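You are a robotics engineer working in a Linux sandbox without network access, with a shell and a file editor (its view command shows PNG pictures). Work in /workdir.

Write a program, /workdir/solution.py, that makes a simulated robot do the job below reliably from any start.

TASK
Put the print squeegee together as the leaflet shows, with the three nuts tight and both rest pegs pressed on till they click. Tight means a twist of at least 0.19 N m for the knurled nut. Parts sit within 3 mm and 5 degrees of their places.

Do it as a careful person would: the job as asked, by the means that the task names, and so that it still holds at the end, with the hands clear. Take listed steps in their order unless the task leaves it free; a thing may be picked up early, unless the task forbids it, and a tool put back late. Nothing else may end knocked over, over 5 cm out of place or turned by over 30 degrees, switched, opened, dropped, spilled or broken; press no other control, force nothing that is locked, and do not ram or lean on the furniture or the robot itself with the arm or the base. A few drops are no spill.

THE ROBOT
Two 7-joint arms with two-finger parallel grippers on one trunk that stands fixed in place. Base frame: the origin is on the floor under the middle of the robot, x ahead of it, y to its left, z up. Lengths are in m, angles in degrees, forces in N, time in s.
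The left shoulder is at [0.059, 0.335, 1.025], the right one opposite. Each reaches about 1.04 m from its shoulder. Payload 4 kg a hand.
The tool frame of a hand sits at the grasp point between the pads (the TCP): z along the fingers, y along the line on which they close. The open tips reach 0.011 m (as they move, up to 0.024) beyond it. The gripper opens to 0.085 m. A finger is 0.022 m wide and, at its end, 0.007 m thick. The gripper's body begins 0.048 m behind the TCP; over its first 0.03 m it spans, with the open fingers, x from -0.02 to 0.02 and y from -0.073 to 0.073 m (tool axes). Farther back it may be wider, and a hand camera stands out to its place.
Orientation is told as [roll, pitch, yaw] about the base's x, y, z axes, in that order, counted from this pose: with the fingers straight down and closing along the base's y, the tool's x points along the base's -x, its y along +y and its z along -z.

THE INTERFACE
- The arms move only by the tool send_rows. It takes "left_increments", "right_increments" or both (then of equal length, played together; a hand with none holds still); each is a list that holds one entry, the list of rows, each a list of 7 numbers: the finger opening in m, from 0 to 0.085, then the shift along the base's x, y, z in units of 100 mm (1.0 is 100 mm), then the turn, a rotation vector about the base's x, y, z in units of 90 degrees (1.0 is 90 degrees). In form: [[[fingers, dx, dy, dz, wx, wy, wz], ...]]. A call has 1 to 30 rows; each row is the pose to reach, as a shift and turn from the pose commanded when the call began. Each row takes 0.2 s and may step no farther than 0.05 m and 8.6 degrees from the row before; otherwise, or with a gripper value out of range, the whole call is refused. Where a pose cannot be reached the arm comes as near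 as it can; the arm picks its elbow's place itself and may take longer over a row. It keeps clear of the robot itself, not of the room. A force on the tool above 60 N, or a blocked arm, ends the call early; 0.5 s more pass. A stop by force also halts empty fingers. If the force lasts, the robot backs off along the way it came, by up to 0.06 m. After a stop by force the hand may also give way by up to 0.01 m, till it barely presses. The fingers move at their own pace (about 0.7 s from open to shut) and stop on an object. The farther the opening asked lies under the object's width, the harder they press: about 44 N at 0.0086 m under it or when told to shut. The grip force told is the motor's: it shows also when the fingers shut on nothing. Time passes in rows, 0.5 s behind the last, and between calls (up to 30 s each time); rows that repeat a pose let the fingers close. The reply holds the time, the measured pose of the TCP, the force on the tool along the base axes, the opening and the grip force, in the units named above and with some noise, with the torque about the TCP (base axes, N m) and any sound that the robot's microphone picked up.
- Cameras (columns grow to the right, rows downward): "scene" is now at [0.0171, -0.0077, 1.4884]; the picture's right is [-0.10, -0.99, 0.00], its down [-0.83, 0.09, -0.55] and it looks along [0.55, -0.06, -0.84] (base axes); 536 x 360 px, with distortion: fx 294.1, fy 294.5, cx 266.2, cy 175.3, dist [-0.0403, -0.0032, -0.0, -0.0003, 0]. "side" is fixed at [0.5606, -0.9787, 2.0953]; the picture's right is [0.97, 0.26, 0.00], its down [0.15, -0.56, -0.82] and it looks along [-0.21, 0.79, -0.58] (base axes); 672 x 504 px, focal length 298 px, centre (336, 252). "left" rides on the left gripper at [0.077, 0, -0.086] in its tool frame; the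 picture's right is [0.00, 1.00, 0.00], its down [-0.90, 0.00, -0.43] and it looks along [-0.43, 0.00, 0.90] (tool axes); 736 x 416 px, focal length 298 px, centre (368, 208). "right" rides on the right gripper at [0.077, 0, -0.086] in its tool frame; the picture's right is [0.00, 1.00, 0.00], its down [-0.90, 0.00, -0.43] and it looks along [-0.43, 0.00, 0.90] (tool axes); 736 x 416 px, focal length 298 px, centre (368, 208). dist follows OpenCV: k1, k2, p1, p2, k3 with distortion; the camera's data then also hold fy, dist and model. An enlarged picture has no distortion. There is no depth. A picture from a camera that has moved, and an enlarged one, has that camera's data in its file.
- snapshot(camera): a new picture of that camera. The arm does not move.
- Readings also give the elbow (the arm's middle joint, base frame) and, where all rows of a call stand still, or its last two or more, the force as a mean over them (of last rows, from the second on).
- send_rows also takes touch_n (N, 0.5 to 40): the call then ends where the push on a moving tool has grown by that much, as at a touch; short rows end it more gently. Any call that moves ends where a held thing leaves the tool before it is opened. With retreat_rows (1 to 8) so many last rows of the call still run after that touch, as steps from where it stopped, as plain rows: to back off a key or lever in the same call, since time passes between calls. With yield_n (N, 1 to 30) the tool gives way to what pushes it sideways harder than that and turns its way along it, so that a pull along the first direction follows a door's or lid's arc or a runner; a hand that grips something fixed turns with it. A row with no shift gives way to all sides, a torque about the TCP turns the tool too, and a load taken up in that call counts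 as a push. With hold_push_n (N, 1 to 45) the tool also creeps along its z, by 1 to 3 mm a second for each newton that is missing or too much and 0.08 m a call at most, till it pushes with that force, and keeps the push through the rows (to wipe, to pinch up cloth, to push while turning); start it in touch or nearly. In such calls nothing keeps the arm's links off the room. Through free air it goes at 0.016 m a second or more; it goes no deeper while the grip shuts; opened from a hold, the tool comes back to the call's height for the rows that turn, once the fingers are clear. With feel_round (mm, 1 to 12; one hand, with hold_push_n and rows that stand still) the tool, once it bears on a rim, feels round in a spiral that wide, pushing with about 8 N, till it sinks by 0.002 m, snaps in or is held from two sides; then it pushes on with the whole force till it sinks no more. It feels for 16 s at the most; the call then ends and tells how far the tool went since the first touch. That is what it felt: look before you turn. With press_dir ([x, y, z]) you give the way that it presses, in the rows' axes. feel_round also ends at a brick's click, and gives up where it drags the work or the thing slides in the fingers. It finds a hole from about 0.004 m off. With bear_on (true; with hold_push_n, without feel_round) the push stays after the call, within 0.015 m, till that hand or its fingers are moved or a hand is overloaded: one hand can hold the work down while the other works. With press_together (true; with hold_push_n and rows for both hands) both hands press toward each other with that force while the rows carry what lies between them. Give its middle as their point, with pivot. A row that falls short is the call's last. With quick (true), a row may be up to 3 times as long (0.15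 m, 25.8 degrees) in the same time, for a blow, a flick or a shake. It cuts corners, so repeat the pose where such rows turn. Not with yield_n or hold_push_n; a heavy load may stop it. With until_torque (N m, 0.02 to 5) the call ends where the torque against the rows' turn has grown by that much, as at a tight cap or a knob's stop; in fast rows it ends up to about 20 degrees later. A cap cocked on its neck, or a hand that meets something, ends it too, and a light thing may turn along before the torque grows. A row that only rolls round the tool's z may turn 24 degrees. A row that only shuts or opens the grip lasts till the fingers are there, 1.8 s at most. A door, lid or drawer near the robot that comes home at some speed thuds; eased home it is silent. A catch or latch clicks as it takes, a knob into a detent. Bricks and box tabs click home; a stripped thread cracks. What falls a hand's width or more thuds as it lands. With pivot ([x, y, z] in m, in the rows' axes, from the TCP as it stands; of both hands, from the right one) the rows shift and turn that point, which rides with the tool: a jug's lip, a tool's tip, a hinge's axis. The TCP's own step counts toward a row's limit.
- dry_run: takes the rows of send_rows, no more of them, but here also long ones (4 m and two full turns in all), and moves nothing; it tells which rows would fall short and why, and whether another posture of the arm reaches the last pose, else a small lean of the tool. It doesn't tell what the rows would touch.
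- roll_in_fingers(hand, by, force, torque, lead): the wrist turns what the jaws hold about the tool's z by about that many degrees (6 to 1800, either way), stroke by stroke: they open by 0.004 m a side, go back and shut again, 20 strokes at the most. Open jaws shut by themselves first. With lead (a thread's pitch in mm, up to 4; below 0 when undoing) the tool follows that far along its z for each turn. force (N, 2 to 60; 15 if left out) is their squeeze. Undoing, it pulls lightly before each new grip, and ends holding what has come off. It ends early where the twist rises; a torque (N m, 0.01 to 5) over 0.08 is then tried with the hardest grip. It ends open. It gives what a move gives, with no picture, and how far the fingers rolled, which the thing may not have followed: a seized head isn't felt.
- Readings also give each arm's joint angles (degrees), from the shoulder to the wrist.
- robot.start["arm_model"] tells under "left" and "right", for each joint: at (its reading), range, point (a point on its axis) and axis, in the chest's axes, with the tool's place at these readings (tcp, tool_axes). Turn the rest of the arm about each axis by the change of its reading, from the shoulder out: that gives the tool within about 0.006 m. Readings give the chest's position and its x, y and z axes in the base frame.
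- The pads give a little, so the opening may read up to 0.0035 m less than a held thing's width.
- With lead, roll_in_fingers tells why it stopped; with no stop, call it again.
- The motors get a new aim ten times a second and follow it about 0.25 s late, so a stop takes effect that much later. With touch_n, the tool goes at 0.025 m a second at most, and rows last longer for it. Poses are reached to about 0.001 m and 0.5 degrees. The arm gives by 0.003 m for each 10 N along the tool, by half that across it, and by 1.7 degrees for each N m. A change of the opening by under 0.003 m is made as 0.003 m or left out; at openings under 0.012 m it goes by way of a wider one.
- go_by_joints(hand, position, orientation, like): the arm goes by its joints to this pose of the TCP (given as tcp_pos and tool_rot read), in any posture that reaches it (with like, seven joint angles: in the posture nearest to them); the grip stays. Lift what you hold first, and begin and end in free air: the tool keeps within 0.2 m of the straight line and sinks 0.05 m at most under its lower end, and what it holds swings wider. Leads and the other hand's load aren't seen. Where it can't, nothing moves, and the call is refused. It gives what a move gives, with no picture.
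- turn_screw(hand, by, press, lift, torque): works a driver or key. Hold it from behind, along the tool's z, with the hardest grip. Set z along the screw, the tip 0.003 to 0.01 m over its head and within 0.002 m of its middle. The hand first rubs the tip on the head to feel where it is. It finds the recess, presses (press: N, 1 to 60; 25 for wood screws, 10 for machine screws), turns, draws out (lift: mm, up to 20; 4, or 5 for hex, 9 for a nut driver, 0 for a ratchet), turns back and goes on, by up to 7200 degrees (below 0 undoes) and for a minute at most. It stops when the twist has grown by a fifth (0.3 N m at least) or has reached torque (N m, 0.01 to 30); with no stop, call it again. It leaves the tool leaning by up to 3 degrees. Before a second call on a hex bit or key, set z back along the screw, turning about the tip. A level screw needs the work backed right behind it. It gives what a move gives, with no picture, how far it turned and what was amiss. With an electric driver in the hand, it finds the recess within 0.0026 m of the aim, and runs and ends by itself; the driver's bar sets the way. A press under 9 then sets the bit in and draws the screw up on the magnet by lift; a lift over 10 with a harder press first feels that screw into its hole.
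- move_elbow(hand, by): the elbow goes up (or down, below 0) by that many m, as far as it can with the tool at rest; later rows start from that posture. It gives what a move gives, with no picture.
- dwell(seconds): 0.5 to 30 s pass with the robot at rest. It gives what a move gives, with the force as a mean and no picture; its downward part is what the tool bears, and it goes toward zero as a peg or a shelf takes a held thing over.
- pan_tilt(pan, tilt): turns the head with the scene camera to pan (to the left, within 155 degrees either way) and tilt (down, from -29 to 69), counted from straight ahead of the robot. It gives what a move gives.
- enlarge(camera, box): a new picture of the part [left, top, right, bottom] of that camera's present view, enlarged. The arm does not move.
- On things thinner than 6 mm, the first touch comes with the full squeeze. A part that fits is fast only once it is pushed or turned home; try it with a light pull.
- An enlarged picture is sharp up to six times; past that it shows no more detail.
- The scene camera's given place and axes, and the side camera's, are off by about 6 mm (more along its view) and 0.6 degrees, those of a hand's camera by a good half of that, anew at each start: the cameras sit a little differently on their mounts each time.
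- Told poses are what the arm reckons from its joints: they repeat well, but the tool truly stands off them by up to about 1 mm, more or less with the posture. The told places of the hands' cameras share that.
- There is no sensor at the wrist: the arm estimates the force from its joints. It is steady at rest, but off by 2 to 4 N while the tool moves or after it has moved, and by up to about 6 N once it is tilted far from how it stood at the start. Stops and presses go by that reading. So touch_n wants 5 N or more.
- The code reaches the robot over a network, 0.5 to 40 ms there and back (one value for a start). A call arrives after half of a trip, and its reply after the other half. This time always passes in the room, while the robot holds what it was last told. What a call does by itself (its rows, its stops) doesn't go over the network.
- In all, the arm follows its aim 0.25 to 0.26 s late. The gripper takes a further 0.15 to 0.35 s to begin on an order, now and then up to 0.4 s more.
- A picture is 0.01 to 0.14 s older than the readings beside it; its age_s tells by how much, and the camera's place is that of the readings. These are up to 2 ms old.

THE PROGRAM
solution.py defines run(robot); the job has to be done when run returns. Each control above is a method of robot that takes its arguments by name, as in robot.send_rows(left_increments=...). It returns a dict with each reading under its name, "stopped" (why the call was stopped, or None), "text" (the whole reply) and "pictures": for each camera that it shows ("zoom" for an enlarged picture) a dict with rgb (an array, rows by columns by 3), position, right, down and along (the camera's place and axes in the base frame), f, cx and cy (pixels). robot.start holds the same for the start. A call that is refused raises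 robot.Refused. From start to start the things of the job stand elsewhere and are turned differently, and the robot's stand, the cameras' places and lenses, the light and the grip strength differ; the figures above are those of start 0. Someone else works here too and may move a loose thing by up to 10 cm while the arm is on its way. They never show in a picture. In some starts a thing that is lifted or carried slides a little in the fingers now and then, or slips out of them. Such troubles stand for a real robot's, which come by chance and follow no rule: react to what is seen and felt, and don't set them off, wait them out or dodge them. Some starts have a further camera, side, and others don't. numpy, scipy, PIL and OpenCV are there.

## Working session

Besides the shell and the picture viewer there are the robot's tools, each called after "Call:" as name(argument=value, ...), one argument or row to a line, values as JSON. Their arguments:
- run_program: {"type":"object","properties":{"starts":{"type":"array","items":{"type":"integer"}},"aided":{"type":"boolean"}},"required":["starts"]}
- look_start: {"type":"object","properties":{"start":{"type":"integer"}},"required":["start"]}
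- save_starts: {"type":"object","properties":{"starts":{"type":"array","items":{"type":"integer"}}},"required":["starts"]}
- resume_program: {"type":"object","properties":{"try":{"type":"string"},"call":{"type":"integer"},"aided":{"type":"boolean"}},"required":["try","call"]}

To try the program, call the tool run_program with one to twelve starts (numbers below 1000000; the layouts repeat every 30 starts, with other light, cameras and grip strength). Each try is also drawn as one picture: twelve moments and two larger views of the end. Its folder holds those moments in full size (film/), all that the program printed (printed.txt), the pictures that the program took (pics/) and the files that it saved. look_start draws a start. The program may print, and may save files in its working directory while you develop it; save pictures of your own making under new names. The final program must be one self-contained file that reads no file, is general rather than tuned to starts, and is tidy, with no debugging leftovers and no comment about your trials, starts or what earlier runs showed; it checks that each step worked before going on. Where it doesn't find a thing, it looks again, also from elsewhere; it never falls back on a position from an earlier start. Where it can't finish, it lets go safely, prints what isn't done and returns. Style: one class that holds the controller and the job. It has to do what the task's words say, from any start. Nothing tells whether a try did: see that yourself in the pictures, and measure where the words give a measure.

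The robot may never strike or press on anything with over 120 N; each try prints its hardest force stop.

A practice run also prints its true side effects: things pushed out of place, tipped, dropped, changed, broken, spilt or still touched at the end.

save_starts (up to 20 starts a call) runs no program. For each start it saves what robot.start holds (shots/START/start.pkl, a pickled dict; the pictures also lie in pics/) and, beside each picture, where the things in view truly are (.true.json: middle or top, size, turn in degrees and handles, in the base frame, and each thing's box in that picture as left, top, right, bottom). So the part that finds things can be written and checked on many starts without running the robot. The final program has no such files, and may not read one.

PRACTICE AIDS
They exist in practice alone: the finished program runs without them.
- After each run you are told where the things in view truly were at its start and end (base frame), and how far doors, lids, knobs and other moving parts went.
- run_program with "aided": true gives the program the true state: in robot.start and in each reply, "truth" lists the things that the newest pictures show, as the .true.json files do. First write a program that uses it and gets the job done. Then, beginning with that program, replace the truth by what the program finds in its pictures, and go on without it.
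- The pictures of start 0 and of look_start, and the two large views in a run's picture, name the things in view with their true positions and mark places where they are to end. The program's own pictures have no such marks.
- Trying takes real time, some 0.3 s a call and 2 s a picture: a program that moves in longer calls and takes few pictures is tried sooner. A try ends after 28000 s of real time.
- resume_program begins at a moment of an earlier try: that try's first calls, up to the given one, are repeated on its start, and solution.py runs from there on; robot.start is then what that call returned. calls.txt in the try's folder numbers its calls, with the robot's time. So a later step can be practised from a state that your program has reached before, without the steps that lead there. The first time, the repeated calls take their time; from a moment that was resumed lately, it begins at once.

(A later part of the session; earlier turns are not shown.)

```bash
cd /workdir && cat src/4_find.py
```

```text
    # ---------------------------------------------------------------- finding the parts

    def plan_view(self, view, height, cell):
        """The picture as seen from straight above on a level plane, rows along x; and which cells it shows."""
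        xs, ys = (np.arange(low, high, cell) for low, high in WORK_AREA)
        pixels = self.project(view, corners(xs, ys, [height])).reshape(len(xs), len(ys), 2)
        return self.sample(view.rgb, pixels), self.in_sight(view, pixels)

    def covered(self, view, names, margin):
        """A copy of the view in which these parts are marked as hiding what is behind them."""
        view = SimpleNamespace(**{**vars(view), "hidden": view.hidden.copy()})
        for name in names:
            self.hide(view, self.parts[name], [self.extent(name, margin)] if name != "leaflet" else self.part_boxes(name))
        return view

    def plate_patches(self, view, name, height):
        """Patches that may be this plate, the likeliest first."""
        width = self.width_of(name) + 5
        rated = [(abs(np.log(patch.length / 255)) * 3 + abs(np.log(patch.width / width))
                  + abs(np.log(patch.area / (250 * width))), patch)
                 for patch in self.patches(view, COLOUR_OF[name], height)
                 if patch.area > 2000 and all(low < v < high for v, (low, high) in zip(patch.middle, WORK_AREA))]
        return [patch for rating, patch in sorted(rated, key=lambda pair: pair[0]) if rating < 1.6]

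    def find_table(self, view):
        """The table's height, from how large the rubber looks."""
        level = view.camera[2, 3] - 750
        for patch in self.plate_patches(view, "rubber", level):
            top = view.camera[2, 3] - 750 * 254 / patch.length
            self.table = top - REST_TOP - PLATES["rubber"].thick
            return True
        return False

    def find_plate(self, name, view):
        outline, top = self.plate_outline(name), self.table + REST_TOP + PLATES[name].thick
        for patch in self.plate_patches(view, name, top):
            guesses = [frame(patch.middle, patch.yaw + turn) @ frame((0, -np.mean(PLATES[name].y), 0)) for turn in (0, 180)]
            near = self.look(view.source, place(guesses[0], self.extent(name, 25)))
            found, match = max((self.fit([near], outline, self.search(near, outline, guess, 8, 2), (8, 8, 10, 0.1, 0.1, 3))
                                for guess in guesses), key=lambda fit: fit[1])
            self.note("inspect", name, match, near, found, found)
            if match > 0.4:
                self.parts[name] = found
                if name not in self.handled:
                    self.parts["rest of " + name] = raised(found, self.table - found[2, 3])
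                return True
        return False

    def find_leaflet(self, view):
        """Looks for the white sheet that leans back behind the parts."""
        white = cv2.GaussianBlur(self.balanced(view.rgb).min(2), (0, 0), 1)
        border = np.array([(x, 0, 0, 0, 1) for x in range(-200, 201, 16)]
                          + [(x, 0, z, -np.sign(x), 0) for x in (-210, 210) for z in range(12, 190, 12)], float)
        inward = np.c_[border[:, 3], 0 * border[:, 3], border[:, 4]]
        probes = np.vstack([border[:, :3] + 4 * inward, border[:, :3] - 5 * inward])
        shifts = corners(np.arange(500, 1000, 6), np.arange(-350, 400, 6), [self.table])
        best = (0.35, None)
        for yaw in np.arange(-75, 76, 2.5):
            pose = frame(yaw=yaw) @ nudge((0, 0, 0, -LEAFLET_LEAN, 0, 0))
            pixels = self.project(view, place(pose, probes) + shifts[:, None])
            inside, outside = np.split(self.sample(white, pixels), 2, axis=1)
            seen = np.logical_and(*np.split(self.in_sight(view, pixels), 2, axis=1))
            scores = (np.tanh(8 * (inside - np.maximum(outside, 0.9))) * seen).mean(1)
            if scores.max() > best[0]:
                best = (scores.max(), frame(shifts[scores.argmax()]) @ pose)
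        self.note("leaflet", best[0])
        if best[1] is not None:
            self.parts["leaflet"] = best[1]
        return best[1] is not None

    def tube_guesses(self, view):
        """Poses at which a grey rectangle as large as the top of the handle's tube shows, the likeliest first."""
        cell = 2.0
        image, seen = self.plan_view(view, self.table + TUBE_TOP, cell)
        image = self.balanced(image)
        coloured = (np.ptp(image, axis=2) > 0.25) | ~seen
        layers = np.dstack([image, coloured]).astype(np.float32)
        middle = np.array(seen.shape[::-1]) / 2
        length, width = round(HALF_LENGTH / cell), round(np.ptp(TUBE_Y) / 2 / cell)
        found = []
        for yaw in np.arange(0, 180, 2.5):
            turn = cv2.getRotationMatrix2D(middle, -yaw, 1)
            turned = cv2.warpAffine(layers, turn, seen.shape[::-1], borderValue=(1, 1, 1, 1))
            across, along = (norm(cv2.Sobel(turned[..., :3].copy(), -1, *order), axis=2) for order in ((1, 0), (0, 1)))
            sides = cv2.blur(np.tanh(np.maximum(across - along, 0)), (2, 2 * length))
            ends = cv2.blur(np.tanh(np.maximum(along - across, 0) / 2), (2 * width, 3))
            score = sum(np.roll(sides, sign * width, 1) + 1.5 * np.roll(ends, sign * length, 0) for sign in (-1, 1))
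            score -= 8 * cv2.blur(turned[..., 3], (2 * width - 4, 2 * length))
            row, column = np.unravel_index(score.argmax(), score.shape)
            y, x = cv2.invertAffineTransform(turn) @ (column, row, 1) * cell
            found.append((score.max(), np.array([WORK_AREA[0][0] + x, WORK_AREA[1][0] + y, self.table]), yaw))
        guesses = []
        for score, middle, yaw in sorted(found, key=lambda guess: -guess[0]):
            if all(norm(middle - other[:3, 3]) > 40 for other in guesses):
                guesses.append(frame(middle, yaw))
        return guesses[:3]

    def find_handle(self, view):
        for tube in self.tube_guesses(self.covered(view, {"leaflet"} & set(self.parts), 0)):
            near = self.look(view.source, place(tube, corners((-150, 150), (-70, 70), (0, PIN_TOP))))
            guesses = [tube @ frame(yaw=turn) @ frame((0, aside - np.mean(TUBE_Y), 0)) for turn in (0, 180) for aside in (-15, 0, 15)]
            fits = [self.fit([near], self.handle_outline, self.search(near, self.handle_outline, guess, 10, 2.5), FREEDOM["handle"])
                    for guess in guesses]
            found, match = max(fits, key=lambda fit: fit[1])
            self.note("inspect", "handle", match, near, found, found); self.note("  ", np.round([f[1] for f in fits], 2).tolist())
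            if match > 0.55:
                self.parts["handle"] = found
                return True
        return False

    def map_table(self, view):
        """Maps how much bare table there is round each place, counting the parts' own places as bare."""
        view = self.covered(view, {"leaflet"} & set(self.parts), 0)
        image, seen = self.plan_view(view, self.table, MAP_CELL)
        image = self.balanced(image)
        change = cv2.morphologyEx(image, cv2.MORPH_GRADIENT, np.ones((3, 3))).max(2)
        plain = seen & (change < 0.09) & (np.ptp(image, axis=2) < 0.2) & (image.mean(2) > 0.6)
        labels = cv2.connectedComponents(cv2.erode(plain.astype(np.uint8), np.ones((3, 3))), connectivity=4)[1]
        under, beside = (seen & ~self.plan_view(self.covered(view, names, margin), self.table, MAP_CELL)[1]
                         for names, margin in ((set(self.parts) - {"leaflet"}, 36), (["handle"], 45)))
        top = np.isin(labels, labels[beside & (labels > 0)]) | beside
        hull = cv2.convexHull(cv2.findNonZero(top.astype(np.uint8)))
        self.table_top = cv2.fillConvexPoly(np.zeros(top.shape, np.uint8), hull, 1)
        self.bare = MAP_CELL * cv2.distanceTransform(self.table_top & (plain | under), cv2.DIST_L2, 5)
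        taken = (self.table_top & seen & ~plain & ~under).astype(np.uint8)
        self.clutter = cv2.morphologyEx(taken, cv2.MORPH_CLOSE, np.ones((9, 9)))

    @staticmethod
    def on_map(chart, points):
        cells = np.round((np.asarray(points)[..., :2] - np.array(WORK_AREA)[:, 0]) / MAP_CELL).astype(int)
        cells = np.clip(cells, 0, np.array(chart.shape) - 1)
        return chart[cells[..., 0], cells[..., 1]]

    def round_guesses(self, view, kind):
        """Places where a loose nut or peg may lie, each with how unlikely that is."""
        view = self.covered(view, {"leaflet"} & set(self.parts), 0)
        tint = np.ptp(self.balanced(view.rgb), axis=2)
        handle, guesses = self.parts["handle"], []
        for x, y in POSTS[kind]:
            if (kind, x) in self.fitted:
                self.hide(view, handle @ frame((x, y, SEATS[kind])), [self.extent(kind, 3)])
        for patch in self.patches(view, COLOUR_OF[kind], self.table + 9):
            distance = norm(patch.middle - handle[:3, 3])
            if 200 < patch.area < 1500 and patch.length < 60 and distance < 480:
                halo = self.project(view, self.ring(patch.middle, patch.length / 2 + 7, 40)[:, :3])
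                crowded = np.mean(self.sample(tint, halo[None]) > 0.2)
                solid = patch.area / (patch.length * patch.width)
                doubt = (abs(np.log(patch.area / ROUND_AREA[kind])) + max(patch.length / patch.width - 1.4, 0)
                         + 3 * max(0.7 - solid, 0) + 1.5 * crowded + max(distance - 300, 0) / 200
                         + sum(norm(patch.middle - decoy) < 20 for decoy in self.decoys))
                self.note("   guess", kind, patch.middle[:2].round(), round(patch.area), round(patch.length), round(patch.width), solid, float(crowded), float(doubt))
                guesses.append((doubt, patch.middle))
        return guesses

    def overviews(self):
        """Pictures of the work area: from the head, then from each hand held high over it."""
        for hand in HANDS:
            self.park(hand)
        if "scene" not in self.mount:
            self.ask("pan_tilt", pan=-3, tilt=50)
            self.lens["scene"] = self.ask("snapshot", camera="scene")["pictures"]["scene"]
            self.mount["scene"] = self.told_camera(self.lens["scene"])
        level = self.table or self.mount["scene"][2, 3] - 750
        yield self.look("scene", corners((260, 980), (-330, 330), [level]))
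        for hand, (x, y) in itertools.product(HANDS[::-1], ((400, 120), (620, 200))):
            self.use(hand)
            self.jaws[hand] = WIDE_OPEN
            self.move(hand, stance((x, SIDE[hand] * y, self.shoulder[hand][2] + 40), 0, 5), 40)
            yield self.look(hand)

    def survey(self):
        """Finds the handle, the leaflet and all parts that are still loose."""
        plates = [name for name in PLATES if name not in self.fitted]
        wanted = {kind: sum((kind, x) not in self.fitted for x, _ in POSTS[kind]) for kind in SHAPES}
        guesses, found = {kind: [] for kind in SHAPES}, set()
        for view in self.overviews():
            if self.table is None and not self.find_table(view):
                continue
            for name, find in (("leaflet", self.find_leaflet), ("handle", self.find_handle),
                               *((name, partial(self.find_plate, name)) for name in plates)):
                if name not in found and find(view):
                    found.add(name)
            if "handle" not in found:
                continue
            self.parts = {name: pose for name, pose in self.parts.items() if kind_of(name) not in SHAPES}
            for kind in SHAPES:
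                guesses[kind] = sorted(guesses[kind] + self.round_guesses(view, kind), key=lambda guess: guess[0])
                chosen = []
                for doubt, middle in guesses[kind]:
                    if doubt < 2.5 and len(chosen) < wanted[kind] and all(norm(middle - other) > 19 for other in chosen):
                        self.parts[f"{kind} {len(chosen) + 1}"] = self.on_table(kind, frame(tilt=90 * (kind == "peg")), middle)
                        chosen.append(middle)
                        if len(chosen) == wanted[kind] and doubt < 1.2:
                            found.add(kind)
            if self.bare is None:
                self.map_table(view)
            if found >= {"leaflet", "handle", *plates, *(kind for kind in SHAPES if wanted[kind])}:
                break
        self.note("survey", found, {n: p[:3, 3].round().tolist() for n, p in self.parts.items()})
        for name in ("handle", *plates):
            self.require(name in found, f"the {name} is nowhere to be seen")

    def calibration_poses(self, hand, target):
        """Poses of the hand that show the target from directions as different as can be."""
        body, obstacles = self.hand_points(WIDE_OPEN), self.obstacles()
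        poses = []
        for yaw, tilt in itertools.product(range(-180, 180, 20), (-20, 0, 15, 30)):
            pose = stance((0, 0, 0), yaw, tilt)
            pose[:3, 3] = target - place(pose @ self.mount[hand], (0, 0, 240))
            if self.strain(hand, pose) < 0 and self.clearance(place(pose, body), obstacles) > 30:
                poses.append(pose)
        chosen = poses[:1]
        while len(chosen) < min(8, len(poses)):
            chosen.append(max(poses, key=lambda pose: min(norm(difference(pose, other)[1] * (2, 2, 1)) for other in chosen)))
        return sorted(chosen, key=lambda pose: -SIDE[hand] * self.arm_shape(hand, pose)[2], reverse=True)

    def calibrate(self, hand):
        """Finds how the hand's camera truly sits, from views of the rubber. Tells whether they agree."""
        outline, rubber, sightings = self.plate_outline("rubber"), self.parts["rubber"], []
        for pose in self.calibration_poses(hand, place(rubber, (0, -11, 0))):
            self.travel(hand, pose)
            view = self.look(hand, place(rubber, corners((-140, 140), (-50, 30), (0,))))
            seen = self.search(view, outline, rubber, 24, 4, 2)
            seen, match = self.fit([view], outline, seen, (8, 8, 10, 2, 2, 3), (4, 3, 2, 1, 0.7))
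            if match > 0.8:
                sightings.append((view, seen))
        if len(sightings) < 5:
            return False
        marks = np.array([(-90, 0, 0), (0, 0, 0), (90, 0, 0), (-60, -36, 0), (60, -36, 0)])

        def errors(unknowns):
            points = place(frame(unknowns[6:9], unknowns[9]), marks)
            gaps = [unknowns[:6] / (20, 20, 20, 2, 2, 2)]
            for view, seen in sightings:
                true = SimpleNamespace(camera=view.told @ nudge(unknowns[:6]), f=view.f, centre=view.centre)
                scale = norm(seen[:3, 3] - view.camera[:3, 3]) / view.f
                gaps.append(scale * (self.project(true, points) - self.project(view, place(seen, marks))).ravel())
            return np.concatenate(gaps)

        best = least_squares(errors, np.r_[np.zeros(6), rubber[:3, 3], heading(rubber)])
        self.note("calibrated", len(sightings), float(np.sqrt(np.mean(best.fun ** 2))), best.x)
        if np.sqrt(np.mean(best.fun ** 2)) > 0.5:
            return False
        self.mount_error[hand] = nudge(best.x[:6])
        self.parts["rubber"] = frame(best.x[6:9], best.x[9])
        return True

    def prepare(self):
        """Looks round, and sets the three cameras right by the rubber."""
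        self.survey()
        for hand in HANDS:
            if hand not in self.calibrated:
                self.use(hand)
                self.require(self.calibrate(hand), f"the {hand} camera's views of the rubber do not agree")
                self.calibrated.add(hand)
        rubber = self.parts["rubber"]
        self.table = rubber[2, 3] - REST_TOP - PLATES["rubber"].thick
        view = next(self.overviews())
        if self.find_plate("rubber", view) and norm(self.parts["rubber"][:3, 3] - rubber[:3, 3]) < 35:
            error = frame(rubber[:3, 3] - self.parts["rubber"][:3, 3])
            self.mount_error["scene"] = inverse(view.told) @ error @ view.camera
        self.bare = None
        self.survey()
```

```bash
cd /workdir && cat src/5_handle.py src/6_round.py
```

```text
    # ---------------------------------------------------------------- taking and putting

    def width_of(self, name):
        kind = kind_of(name)
        if kind == "handle":
            return TUBE_Y[1] - (PLATES["bar"].y[0] if "bar" in self.fitted else TUBE_Y[0])
        return np.ptp(PLATES[kind].y) if kind in PLATES else 2 * SHAPES[kind][1][0]

    def grip(self, name, point, yaw, tilt, depth):
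        """Pose of a hand whose pads bear on a part round this point, with their lowest edge that far below it."""
        sin, cos = np.sin(np.radians(abs(tilt))), np.cos(np.radians(tilt))
        across = min(FINGER_WIDTH, depth / max(sin, 1e-6))
        behind = (2 * depth - across * sin) / (2 * cos)
        middle = (np.sign(tilt) * (across - FINGER_WIDTH) / 2, 0, self.tip_reach(self.width_of(name)) - behind)
        return stance(point, yaw, tilt) @ frame(np.negative(middle))

    def tips(self, opening):
        return corners((-FINGER_WIDTH / 2, FINGER_WIDTH / 2), (-opening / 2, opening / 2), [self.tip_reach(opening)])

    def room_at(self, pose, opening, without=()):
        """How clear of other things the hand is at this pose and just above it."""
        body, obstacles = self.hand_points(opening), self.obstacles(without)
        return min(self.clearance(place(raised(pose, height), body), obstacles) for height in (0, 30, 60))

    def look_past(self, hand, points):
        """A picture of these points in which the part in the hand is marked as hiding them."""
        view = self.look(hand, points)
        if self.held[hand]:
            self.hide(view, self.pose(hand) @ self.held[hand].pose, [self.extent(self.held[hand].name, 1)])
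        return view

    def inspect(self, hand, name, near, span=12, focus=None):
        """Measures the handle or a plate from close above the pose at which the hand is to work."""
        pose, outline = self.parts[name], self.outline_of(name)
        marks = outline(place(inverse(pose) @ raised(near, 60) @ self.mount[hand], (0, 0, 0)))[:, :3]
        if focus is not None:
            marks = np.vstack([marks, np.repeat(focus, len(marks) // 4, axis=0)])
        self.travel(hand, self.viewpoint(hand, near, place(pose, marks), (45, 70, 100)))
        view = self.look_past(hand, place(pose, self.extent(name, span + 4)))
        found, match = self.fit([view], outline, self.search(view, outline, pose, span, 4), FREEDOM[name])
        self.note("inspect", name, match, view, found, pose)
        self.require(match > 0.6, f"the {name} is not where it was seen")
        self.parts[name] = found

    def look_again(self, hand, name):
        """Measures a standing nut or peg from right above it. Returns how far it is from where it was thought."""
        pose, outline = self.parts[name], self.outline_of(name)
        view = self.look(hand, place(pose, self.extent(name, 10)))
        found, match = self.fit([view], outline, self.search(view, outline, pose, 5, 0), (4, 4, 0, 0, 0, 0))
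        self.note("inspect", name, match, view, found, pose)
        self.require(match > 0.55, f"the {name} is not where it was seen")
        self.parts[name] = found
        return found[:3, 3] - pose[:3, 3]

    def pick(self, hand, name, tool, spare):
        """Takes a part with the hand at this pose and lifts it a little."""
        width = self.width_of(name)
        self.jaws[hand] = width + spare
        self.travel(hand, raised(tool, 20))
        self.settle(hand, raised(tool, 20))
        if kind_of(name) in SHAPES and lean(tool @ FINGERS_DOWN) < 1 and lean(self.parts[name]) < 1:
            tool = frame(self.look_again(hand, name)) @ tool
            self.settle(hand, raised(tool, 20))
        self.require(self.lower_to(hand, tool[2, 3], pace=3) < 2, f"the fingers met something over the {name}")
        if abs(self.set_jaws(hand, 0) - width + 1) > 3.5:
            self.set_jaws(hand, max(self.opening(hand), width) + 8)
            raise RuntimeError(f"the fingers missed the {name}")
        self.note("gripped", name, self.opening(hand), self.now[hand + "_finger_force"])
        self.held[hand] = SimpleNamespace(name=name, pose=inverse(self.pose(hand)) @ self.parts[name])
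        self.handled.add(name)
        self.lift(hand, 25)
        self.check_hold(hand)

    def grips_still(self, hand):
        if self.held[hand] and abs(self.opening(hand) - self.width_of(self.held[hand].name) + 1) > 3.5:
            self.held[hand] = None
        return self.held[hand] is not None

    def check_hold(self, hand):
        name = self.held[hand].name
        self.require(self.grips_still(hand), f"the {name} slipped out of the fingers")

    def measure_hold(self, hand):
        """Measures how the held part lies in the fingers."""
        self.check_hold(hand)
        held = self.held[hand]
        pose, outline = self.pose(hand) @ held.pose, self.outline_of(held.name)
        view = self.look(hand, place(pose, self.extent(held.name, 10)))
        freedom, to_jaws = (5, 2, 3, 0.5, 3, 1), np.eye(4)
        if held.name not in PLATES:
            freedom, to_jaws = (4, 2, 3, 0.5, 5, 0), frame(yaw=heading(inverse(held.pose)))
        fits = []
        for x, z in itertools.product((0, 5, -5), (0, 5)):
            slid = self.pose(hand) @ frame((x, 0, z)) @ held.pose @ to_jaws
            fits.append(self.fit([view], outline, slid, freedom, (4, 3, 2, 1, 0.7, 0.7)))
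            if fits[-1][1] > 0.9:
                break
        found, match = max(fits, key=lambda fit: fit[1])
        self.note("hold", held.name, match, view, found, pose @ to_jaws)
        self.require(match > 0.6, f"the {held.name} has shifted in the fingers")
        held.pose = inverse(self.pose(hand)) @ found @ inverse(to_jaws)

    def set_down(self, hand, target, measure=True):
        """Sets the held part down at this pose, and lets go once it bears on something."""
        held = self.held[hand]
        self.travel(hand, raised(target @ inverse(held.pose), 20))
        if measure:
            self.measure_hold(hand)
        tool = target @ inverse(held.pose)
        self.settle(hand, raised(tool, 10))
        gap = self.lower_to(hand, tool[2, 3] - 9, 6, 1.5) - 9
        self.note("set down", gap)
        self.check_hold(hand)
        self.require(abs(gap) < 5 or not measure, f"the {held.name} did not meet the table")
        self.release(hand)

    def press_on(self, hand, point, yaw, force):
        """Presses on a point with the shut fingertips. Returns how far above the point they came to rest."""
        tool = stance(point + (0, 0, self.tip_reach(0)), yaw)
        self.jaws[hand] = 0
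        self.travel(hand, raised(tool, 22))
        self.settle(hand, raised(tool, 22))
        self.lower_to(hand, tool[2, 3] - 4, 7)
        reply = self.send(hand, [((0, 0, 0), (0, 0, 0))] * 8, hold_push_n=force)
        gap = self.pose(hand)[2, 3] - tool[2, 3]
        self.note("pressed", gap, self.now[hand + "_ft_force"], reply.get("heard"))
        self.lift(hand, 35)
        return gap

    def release(self, hand, spare=8):
        held = self.held[hand]
        self.parts[held.name] = self.pose(hand) @ held.pose
        self.set_jaws(hand, self.width_of(held.name) + spare)
        self.held[hand] = None
        self.lift(hand, 30)

    # ---------------------------------------------------------------- the rubber and the bar

    def plan_plate(self, name):
        """The hand, its pose on the plate and the plate's pose on the handle that strain the arm least."""
        plate, width, options = PLATES[name], self.width_of(name), []
        depth = plate.thick - 1.2
        for hand, yaw, tilt, offset, turn in itertools.product(
                HANDS, (0, 180), range(-24, 33, 8), (15, 35, -10), (0, 180) if name == "bar" else (0,)):
            grip = frame((0, np.mean(plate.y), 0), yaw) @ self.grip(name, (-offset, 0, 0), 0, tilt, depth)
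            seat = frame((0, 0, TUBE_TOP + depth + 1), turn)
            poses = (self.parts[name] @ grip, self.parts["handle"] @ seat @ grip)
            strain = max(self.strain(hand, raised(pose, height)) for pose in poses for height in (0, 60))
            swing = abs(self.arm_shape(hand, poses[0])[2] - self.arm_shape(hand, poses[1])[2])
            cost = 3 * max(strain + 8, 0) + abs(tilt) - tilt / 3 + abs(offset - 15) / 2 + swing / 15
            options.append((cost, strain, hand, grip, seat, poses))
        for cost, strain, hand, grip, seat, poses in sorted(options, key=lambda option: option[0]):
            if strain < 8 and min(self.room_at(poses[0], width + 14, (name, "rest of " + name)),
                                  self.room_at(poses[1], width + 8, (name, "handle"))) > 4:
                return hand, grip, seat
        raise RuntimeError(f"no hand can take the {name} to the handle")

    def lay_plate(self, name):
        """Takes the plate, lowers it till the studs are well into its holes, and lets it slide down them."""
        hand, grip, seat = self.plan_plate(name)
        self.note("plan", name, hand, p6(grip @ FINGERS_DOWN))
        self.use(hand)
        self.jaws[hand] = WIDE_OPEN
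        self.inspect(hand, name, self.parts[name] @ grip)
        self.pick(hand, name, self.parts[name] @ grip, 14)
        self.measure_hold(hand)

        def lowest():
            tool = self.parts["handle"] @ seat @ inverse(self.held[hand].pose)
            return raised(tool, self.parts["handle"][2, 3] + TUBE_TOP + 1 - place(tool, self.tips(self.width_of(name)))[:, 2].min())

        for _ in range(4):
            self.inspect(hand, "handle", lowest())
            self.travel(hand, raised(lowest(), 14))
            self.measure_hold(hand)
            tool = lowest()
            self.settle(hand, raised(tool, 12))
            self.note("aim", difference(self.pose(hand), raised(tool, 12)))
            self.lower_to(hand, tool[2, 3], pace=1.5)
            self.check_hold(hand)
            underside = (self.pose(hand) @ self.held[hand].pose)[2, 3] - PLATES[name].thick
            self.note("in by", self.parts["handle"][2, 3] + STUD_TOP - underside)
            if underside < self.parts["handle"][2, 3] + STUD_TOP - 2.8:
                self.release(hand)
                self.fitted.add(name)
                self.parts[name] = self.parts["handle"] @ frame((0, 0, PLATES[name].seat), heading(seat))
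                return hand, tool
            self.lift(hand, 20)
        raise RuntimeError(f"the {name} does not go over the studs")

    def fit_plate(self, name):
        hand, tool = self.lay_plate(name)
        plate = PLATES[name]
        try:
            for _ in range(3):
                self.inspect(hand, name, tool, 4)
                ends = place(inverse(self.parts["handle"]) @ self.parts[name], [(x, 0, 0) for x in STUDS[::2]])
                self.note("seat", ends.round(1).tolist())
                off = np.abs(ends) - (STUDS[2], 0, plate.seat)
                self.require(np.abs(off[:, :2]).max() < 2.5, f"the {name} is not on the studs")
                if off[:, 2].max() < 2.5:
                    del self.parts[name]
                    return
                point = place(self.parts["handle"], (ends[off[:, 2].argmax(), 0] / 2, -4, plate.seat))
                presser = min(HANDS, key=lambda other: self.effort(other, stance(point, heading(tool))) + 20 * (other != hand))
                self.use(presser)
                self.press_on(presser, point, heading(tool), 15)
                self.use(hand)
            raise RuntimeError(f"the {name} sticks on the studs")
        except RuntimeError:
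            self.fitted.remove(name)
            raise

    # ---------------------------------------------------------------- readying the nuts and pegs

    def loose(self, *kinds):
        return [name for name in self.parts if kind_of(name) in kinds]

    def on_table(self, name, pose, spot):
        """The pose shifted so that the part rests on the table with its middle over the spot."""
        body = place(pose, self.turned(SHAPES[kind_of(name)]))
        return frame((*(spot[:2] - self.middle(name, pose)[:2]), self.table - body[:, 2].min())) @ pose

    @staticmethod
    def middle(name, pose):
        return place(pose, (0, 0, SHAPES[kind_of(name)][-1][1] / 2))

    def close_view(self, hand, point):
        """A clear pose of the hand that shows a point from near by and from well above."""
        options = []
        for yaw, tilt, distance in itertools.product(range(-180, 180, 30), (-25, -10, 5, 25, 40), (150, 190)):
            pose = stance((0, 0, 0), yaw, tilt)
            pose[:3, 3] = point - place(pose @ self.mount[hand], (0, -0.2 * distance, distance))
            swing = self.arm_shape(hand, pose)[2] / 10
            options.append((self.effort(hand, pose) + self.crowding(pose) + abs(tilt) + distance / 3 + abs(swing), pose))
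        for cost, pose in sorted(options, key=lambda option: option[0]):
            if cost < np.inf and self.room_at(pose, WIDE_OPEN) > 12:
                return pose
        raise RuntimeError("there is no room for a close look")

    def coverage(self, view, mask, kind, pose):
        """The share of a round part's outline that the mask fills, and the share of the mask that it takes."""
        drawn = np.zeros_like(mask)
        cv2.fillConvexPoly(drawn, cv2.convexHull(
            self.project(view, place(pose, self.turned(SHAPES[kind]))).astype(np.int32)), 1)
        both = np.count_nonzero(drawn & mask)
        return both / max(np.count_nonzero(drawn), 1), both / max(np.count_nonzero(mask), 1)

    def inspect_round(self, hand, name):
        """Measures where a nut or peg is, and whether it stands, lies or is upside down."""
        kind, middle, outline = kind_of(name), self.middle(name, self.parts[name]), self.outline_of(name)
        self.use(hand)
        self.jaws[hand] = WIDE_OPEN
        self.travel(hand, self.close_view(hand, middle))
        view = self.look(hand, middle + corners((-32, 32), (-32, 32), (0,)))
        patches = [patch for patch in self.patches(view, COLOUR_OF[kind], middle[2])
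                   if patch.area > 150 and norm(patch.middle - middle) < 25]
        self.require(patches, f"the {name} is not where it was seen")
        self.decoys.append(middle)
        patch = min(patches, key=lambda patch: norm(patch.middle - middle))
        mask = cv2.fillConvexPoly(np.zeros_like(view.hidden), cv2.convexHull(patch.contour), 1)
        lying = [self.on_table(name, frame(yaw=yaw, tilt=90), patch.middle) for yaw in range(0, 360, 15)]
        lying.sort(key=lambda pose: -sum(self.coverage(view, mask, kind, pose)))
        fits = [self.fit([view], outline, pose, (1, 8, 8, 20, 1, 0)) for pose in lying[:6]]
        for tilt in (0, 180):
            pose = self.search(view, outline, self.on_table(name, frame(tilt=tilt), patch.middle), 13, 0)
            fits.append(self.fit([view], outline, pose, (8, 8, 1, 0, 0, 0)))
        found, match = max(fits, key=lambda fit: fit[1] + sum(self.coverage(view, mask, kind, fit[0]))
                           + 0.12 * (lean(fit[0]) > 135))
        self.note("inspect", name, match, view, found, self.parts[name])
        self.note("   fits", np.array([(fit[1], sum(self.coverage(view, mask, kind, fit[0]))) for fit in fits]).T.round(2).tolist())
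        self.require(match > 0.55, f"the {name} is hard to make out")
        self.decoys.pop()
        self.parts[name] = found

    def grips(self, name, pose, tilts):
        """Poses of a hand on a nut or peg, each with the hand's tilt when it sets the part down."""
        kind, axis, middle = kind_of(name), pose[:3, 2], self.middle(name, pose)
        lying, body = abs(axis[2]) < 0.7, place(pose, self.turned(SHAPES[kind]))
        yaws = np.degrees(np.arctan2(axis[1], axis[0])) + np.array([0, 180]) if lying else range(-180, 180, 15)
        for tilt, yaw in itertools.product(tilts, yaws):
            if tilt in TURNING_TILTS:
                tool, after = stance(middle, yaw, tilt), tilt - 90 * np.sign(tilt)
                tips = place(tool, self.tips(self.width_of(name)))
                for up, gap in ((np.eye(3)[2], 1.8), (frame(yaw=yaw, tilt=tilt - after)[:3, 2], TURNED_GAP[kind])):
                    tool[:3, 3] += up * ((body @ up).min() - (tips @ up).min() + gap)
                yield tool, after
            elif lying:
                yield self.grip(name, middle, yaw, tilt, self.width_of(name) / 2 - 1.8), tilt
            else:
                top = np.r_[middle[:2], body[:, 2].max()]
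                yield self.grip(name, top, yaw, tilt, STANDING_GRIP[kind] + min(abs(tilt) / 15, 1.5)), tilt

    def effort(self, hand, pose):
        """Zero where the arm is at ease at and above this pose; infinite where it can't be there."""
        strain = max(self.strain(hand, raised(pose, height)) for height in (0, 60))
        return max(strain + 25, 0) if strain < 5 else np.inf

    def crowding(self, pose):
        """Grows with how much of the hand is over things on the table whose shape is not known."""
        body = place(pose, corners((-40, 0, 50, 100), (-70, 0, 70), (0, -50, -100, -150)))
        return 60 * self.on_map(self.clutter, body).mean()

    def is_clear(self, name, tool):
        opening = self.width_of(name) + ROUND_SPARE
        low = place(tool, self.hand_points(opening))[:, 2].min() - self.table
        return low > -1 and self.room_at(tool, opening, (name,)) > 1.5

    def upright_grip(self, hand, name):
        """The hand's best pose straight above a part that stands upright, or None."""
        if lean(self.parts[name]) > 20:
            return None
        opening = self.width_of(name) + ROUND_SPARE
        options = [(self.effort(hand, tool) + self.crowding(tool) + abs(self.arm_shape(hand, tool)[2]) / 20, tool)
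                   for tool, _ in self.grips(name, self.parts[name], (0,))]
        options = [(cost - 3 * min(self.room_at(tool, opening, (name,)), 10), tool)
                   for cost, tool in options if cost < np.inf and self.is_clear(name, tool)]
        return min(options, key=lambda option: option[0])[1] if options else None

    def free_spots(self, name):
        """Bare places on the table that both hands reach, the best first."""
        places = corners(*(np.arange(low, high, 12) for low, high in WORK_AREA), [self.table])
        room = self.on_map(self.bare, places)
        for into, half in self.obstacles((name,)) + self.as_obstacles(self.parts["handle"], [FOOTPRINT]):
            room = np.minimum(room, norm(np.maximum(np.abs(place(into, places)) - half, 0), axis=1))
        reach = np.array([norm((places - self.shoulder[hand])[:, :2], axis=1) for hand in HANDS])
        rating = np.minimum(room, 70) - np.abs(reach - 540).max(0) / 6
        spots = []
        for index in np.argsort(-rating):
            if room[index] > 32 and reach[:, index].max() < 690 and all(norm(places[index] - spot) > 40 for spot in spots):
                spots.append(places[index])
        return spots[:6]

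    def ways_to_take(self, name, pose, turning, hands=HANDS):
        """Clear ways of taking a part, to carry it as it is or to turn it by a right angle toward upright."""
        ways = []
        for tool, tilt in self.grips(name, pose, TURNING_TILTS if turning else (0, -12, 12, -24, 24, -33, 36, 45)):
            carried = stance((0, 0, 0), 0, tilt) @ inverse(tool) @ pose
            if not turning or lean(carried) < lean(pose) - 45:
                cost = lean(tool @ FINGERS_DOWN) / 2 + self.crowding(tool)
                ways += [(cost + self.effort(hand, tool), hand, tool, carried) for hand in hands]
        for cost, hand, tool, carried in sorted(ways, key=lambda way: way[0]):
            if cost < np.inf and self.is_clear(name, tool):
                yield hand, tool, carried

    def place_for(self, hand, name, hold, carried):
        """Where the hand, with this hold on a part, can set it down so that it is upright or can be turned."""
        options = []
        for (rank, spot), yaw in itertools.product(enumerate(self.free_spots(name)), range(0, 360, 20)):
            target = self.on_table(name, frame(yaw=yaw) @ carried, spot)
            tool = target @ inverse(hold)
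            swing = self.arm_shape(hand, tool)[2] - self.arm_shape(hand, self.parts[name] @ inverse(hold))[2]
            options.append((self.effort(hand, tool) + 6 * rank + abs(swing) / 15, target, tool))
        for cost, target, tool in sorted(options, key=lambda option: option[0]):
            if cost < np.inf and self.is_clear(name, tool):
                if lean(target) < 20 or any(self.ways_to_take(name, target, True)):
                    return target
        return None

    def plan_shift(self, name, hands):
        pose = self.parts[name]
        for turning in (True, False) if lean(pose) > 20 else (False,):
            for hand, tool, carried in itertools.islice(self.ways_to_take(name, pose, turning, hands), 5):
                target = self.place_for(hand, name, inverse(tool) @ pose, carried)
                if target is not None:
                    return hand, tool, target
        raise RuntimeError(f"no hand can take the {name} where it lies")

    def shift(self, name):
        """Takes a nut or peg to a free spot, and turns it toward upright on the way if it can."""
        nearest = min(HANDS, key=lambda hand: norm(self.parts[name][:3, 3] - self.shoulder[hand]))
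        self.inspect_round(nearest, name)
        hand, tool, target = self.plan_shift(name, HANDS)
        if hand != nearest:
            self.inspect_round(hand, name)
            hand, tool, target = self.plan_shift(name, (hand,))
        self.note("shift", name, hand, lean(self.parts[name]), lean(target), target[:3, 3])
        self.pick(hand, name, tool, ROUND_SPARE)
        self.set_down(hand, target)

    def take_upright(self, hand, kind):
        """Gets a nut or peg into the hand, upright and on the hand's axis."""
        names = self.loose(kind)
        self.require(names, f"no {kind} is in sight")
        name = min(names, key=lambda name: norm(self.parts[name][:3, 3] - self.shoulder[hand]))
        for _ in range(7):
            if self.upright_grip(hand, name) is None:
                self.shift(name)
                continue
            self.inspect_round(hand, name)
            tool = self.upright_grip(hand, name)
            if tool is not None:
                self.pick(hand, name, tool, ROUND_SPARE)
                return name
        raise RuntimeError(f"the {name} does not come upright")

    def in_the_way(self, handle):
        """Nuts and pegs that the handle at this pose, with the rubber on it, would cover or keep the fingers from."""
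        footprint, names = self.as_obstacles(handle, [FOOTPRINT]), []
        for name in self.loose(*SHAPES):
            middle = self.middle(name, self.parts[name])
            unchanged = handle is self.parts["handle"] and place(inverse(handle), middle)[1] > FLANGE_Y[1]
            if not unchanged and self.clearance(middle[None], footprint) < (20 if lean(self.parts[name]) < 20 else 33):
                names.append(name)
        return names
```

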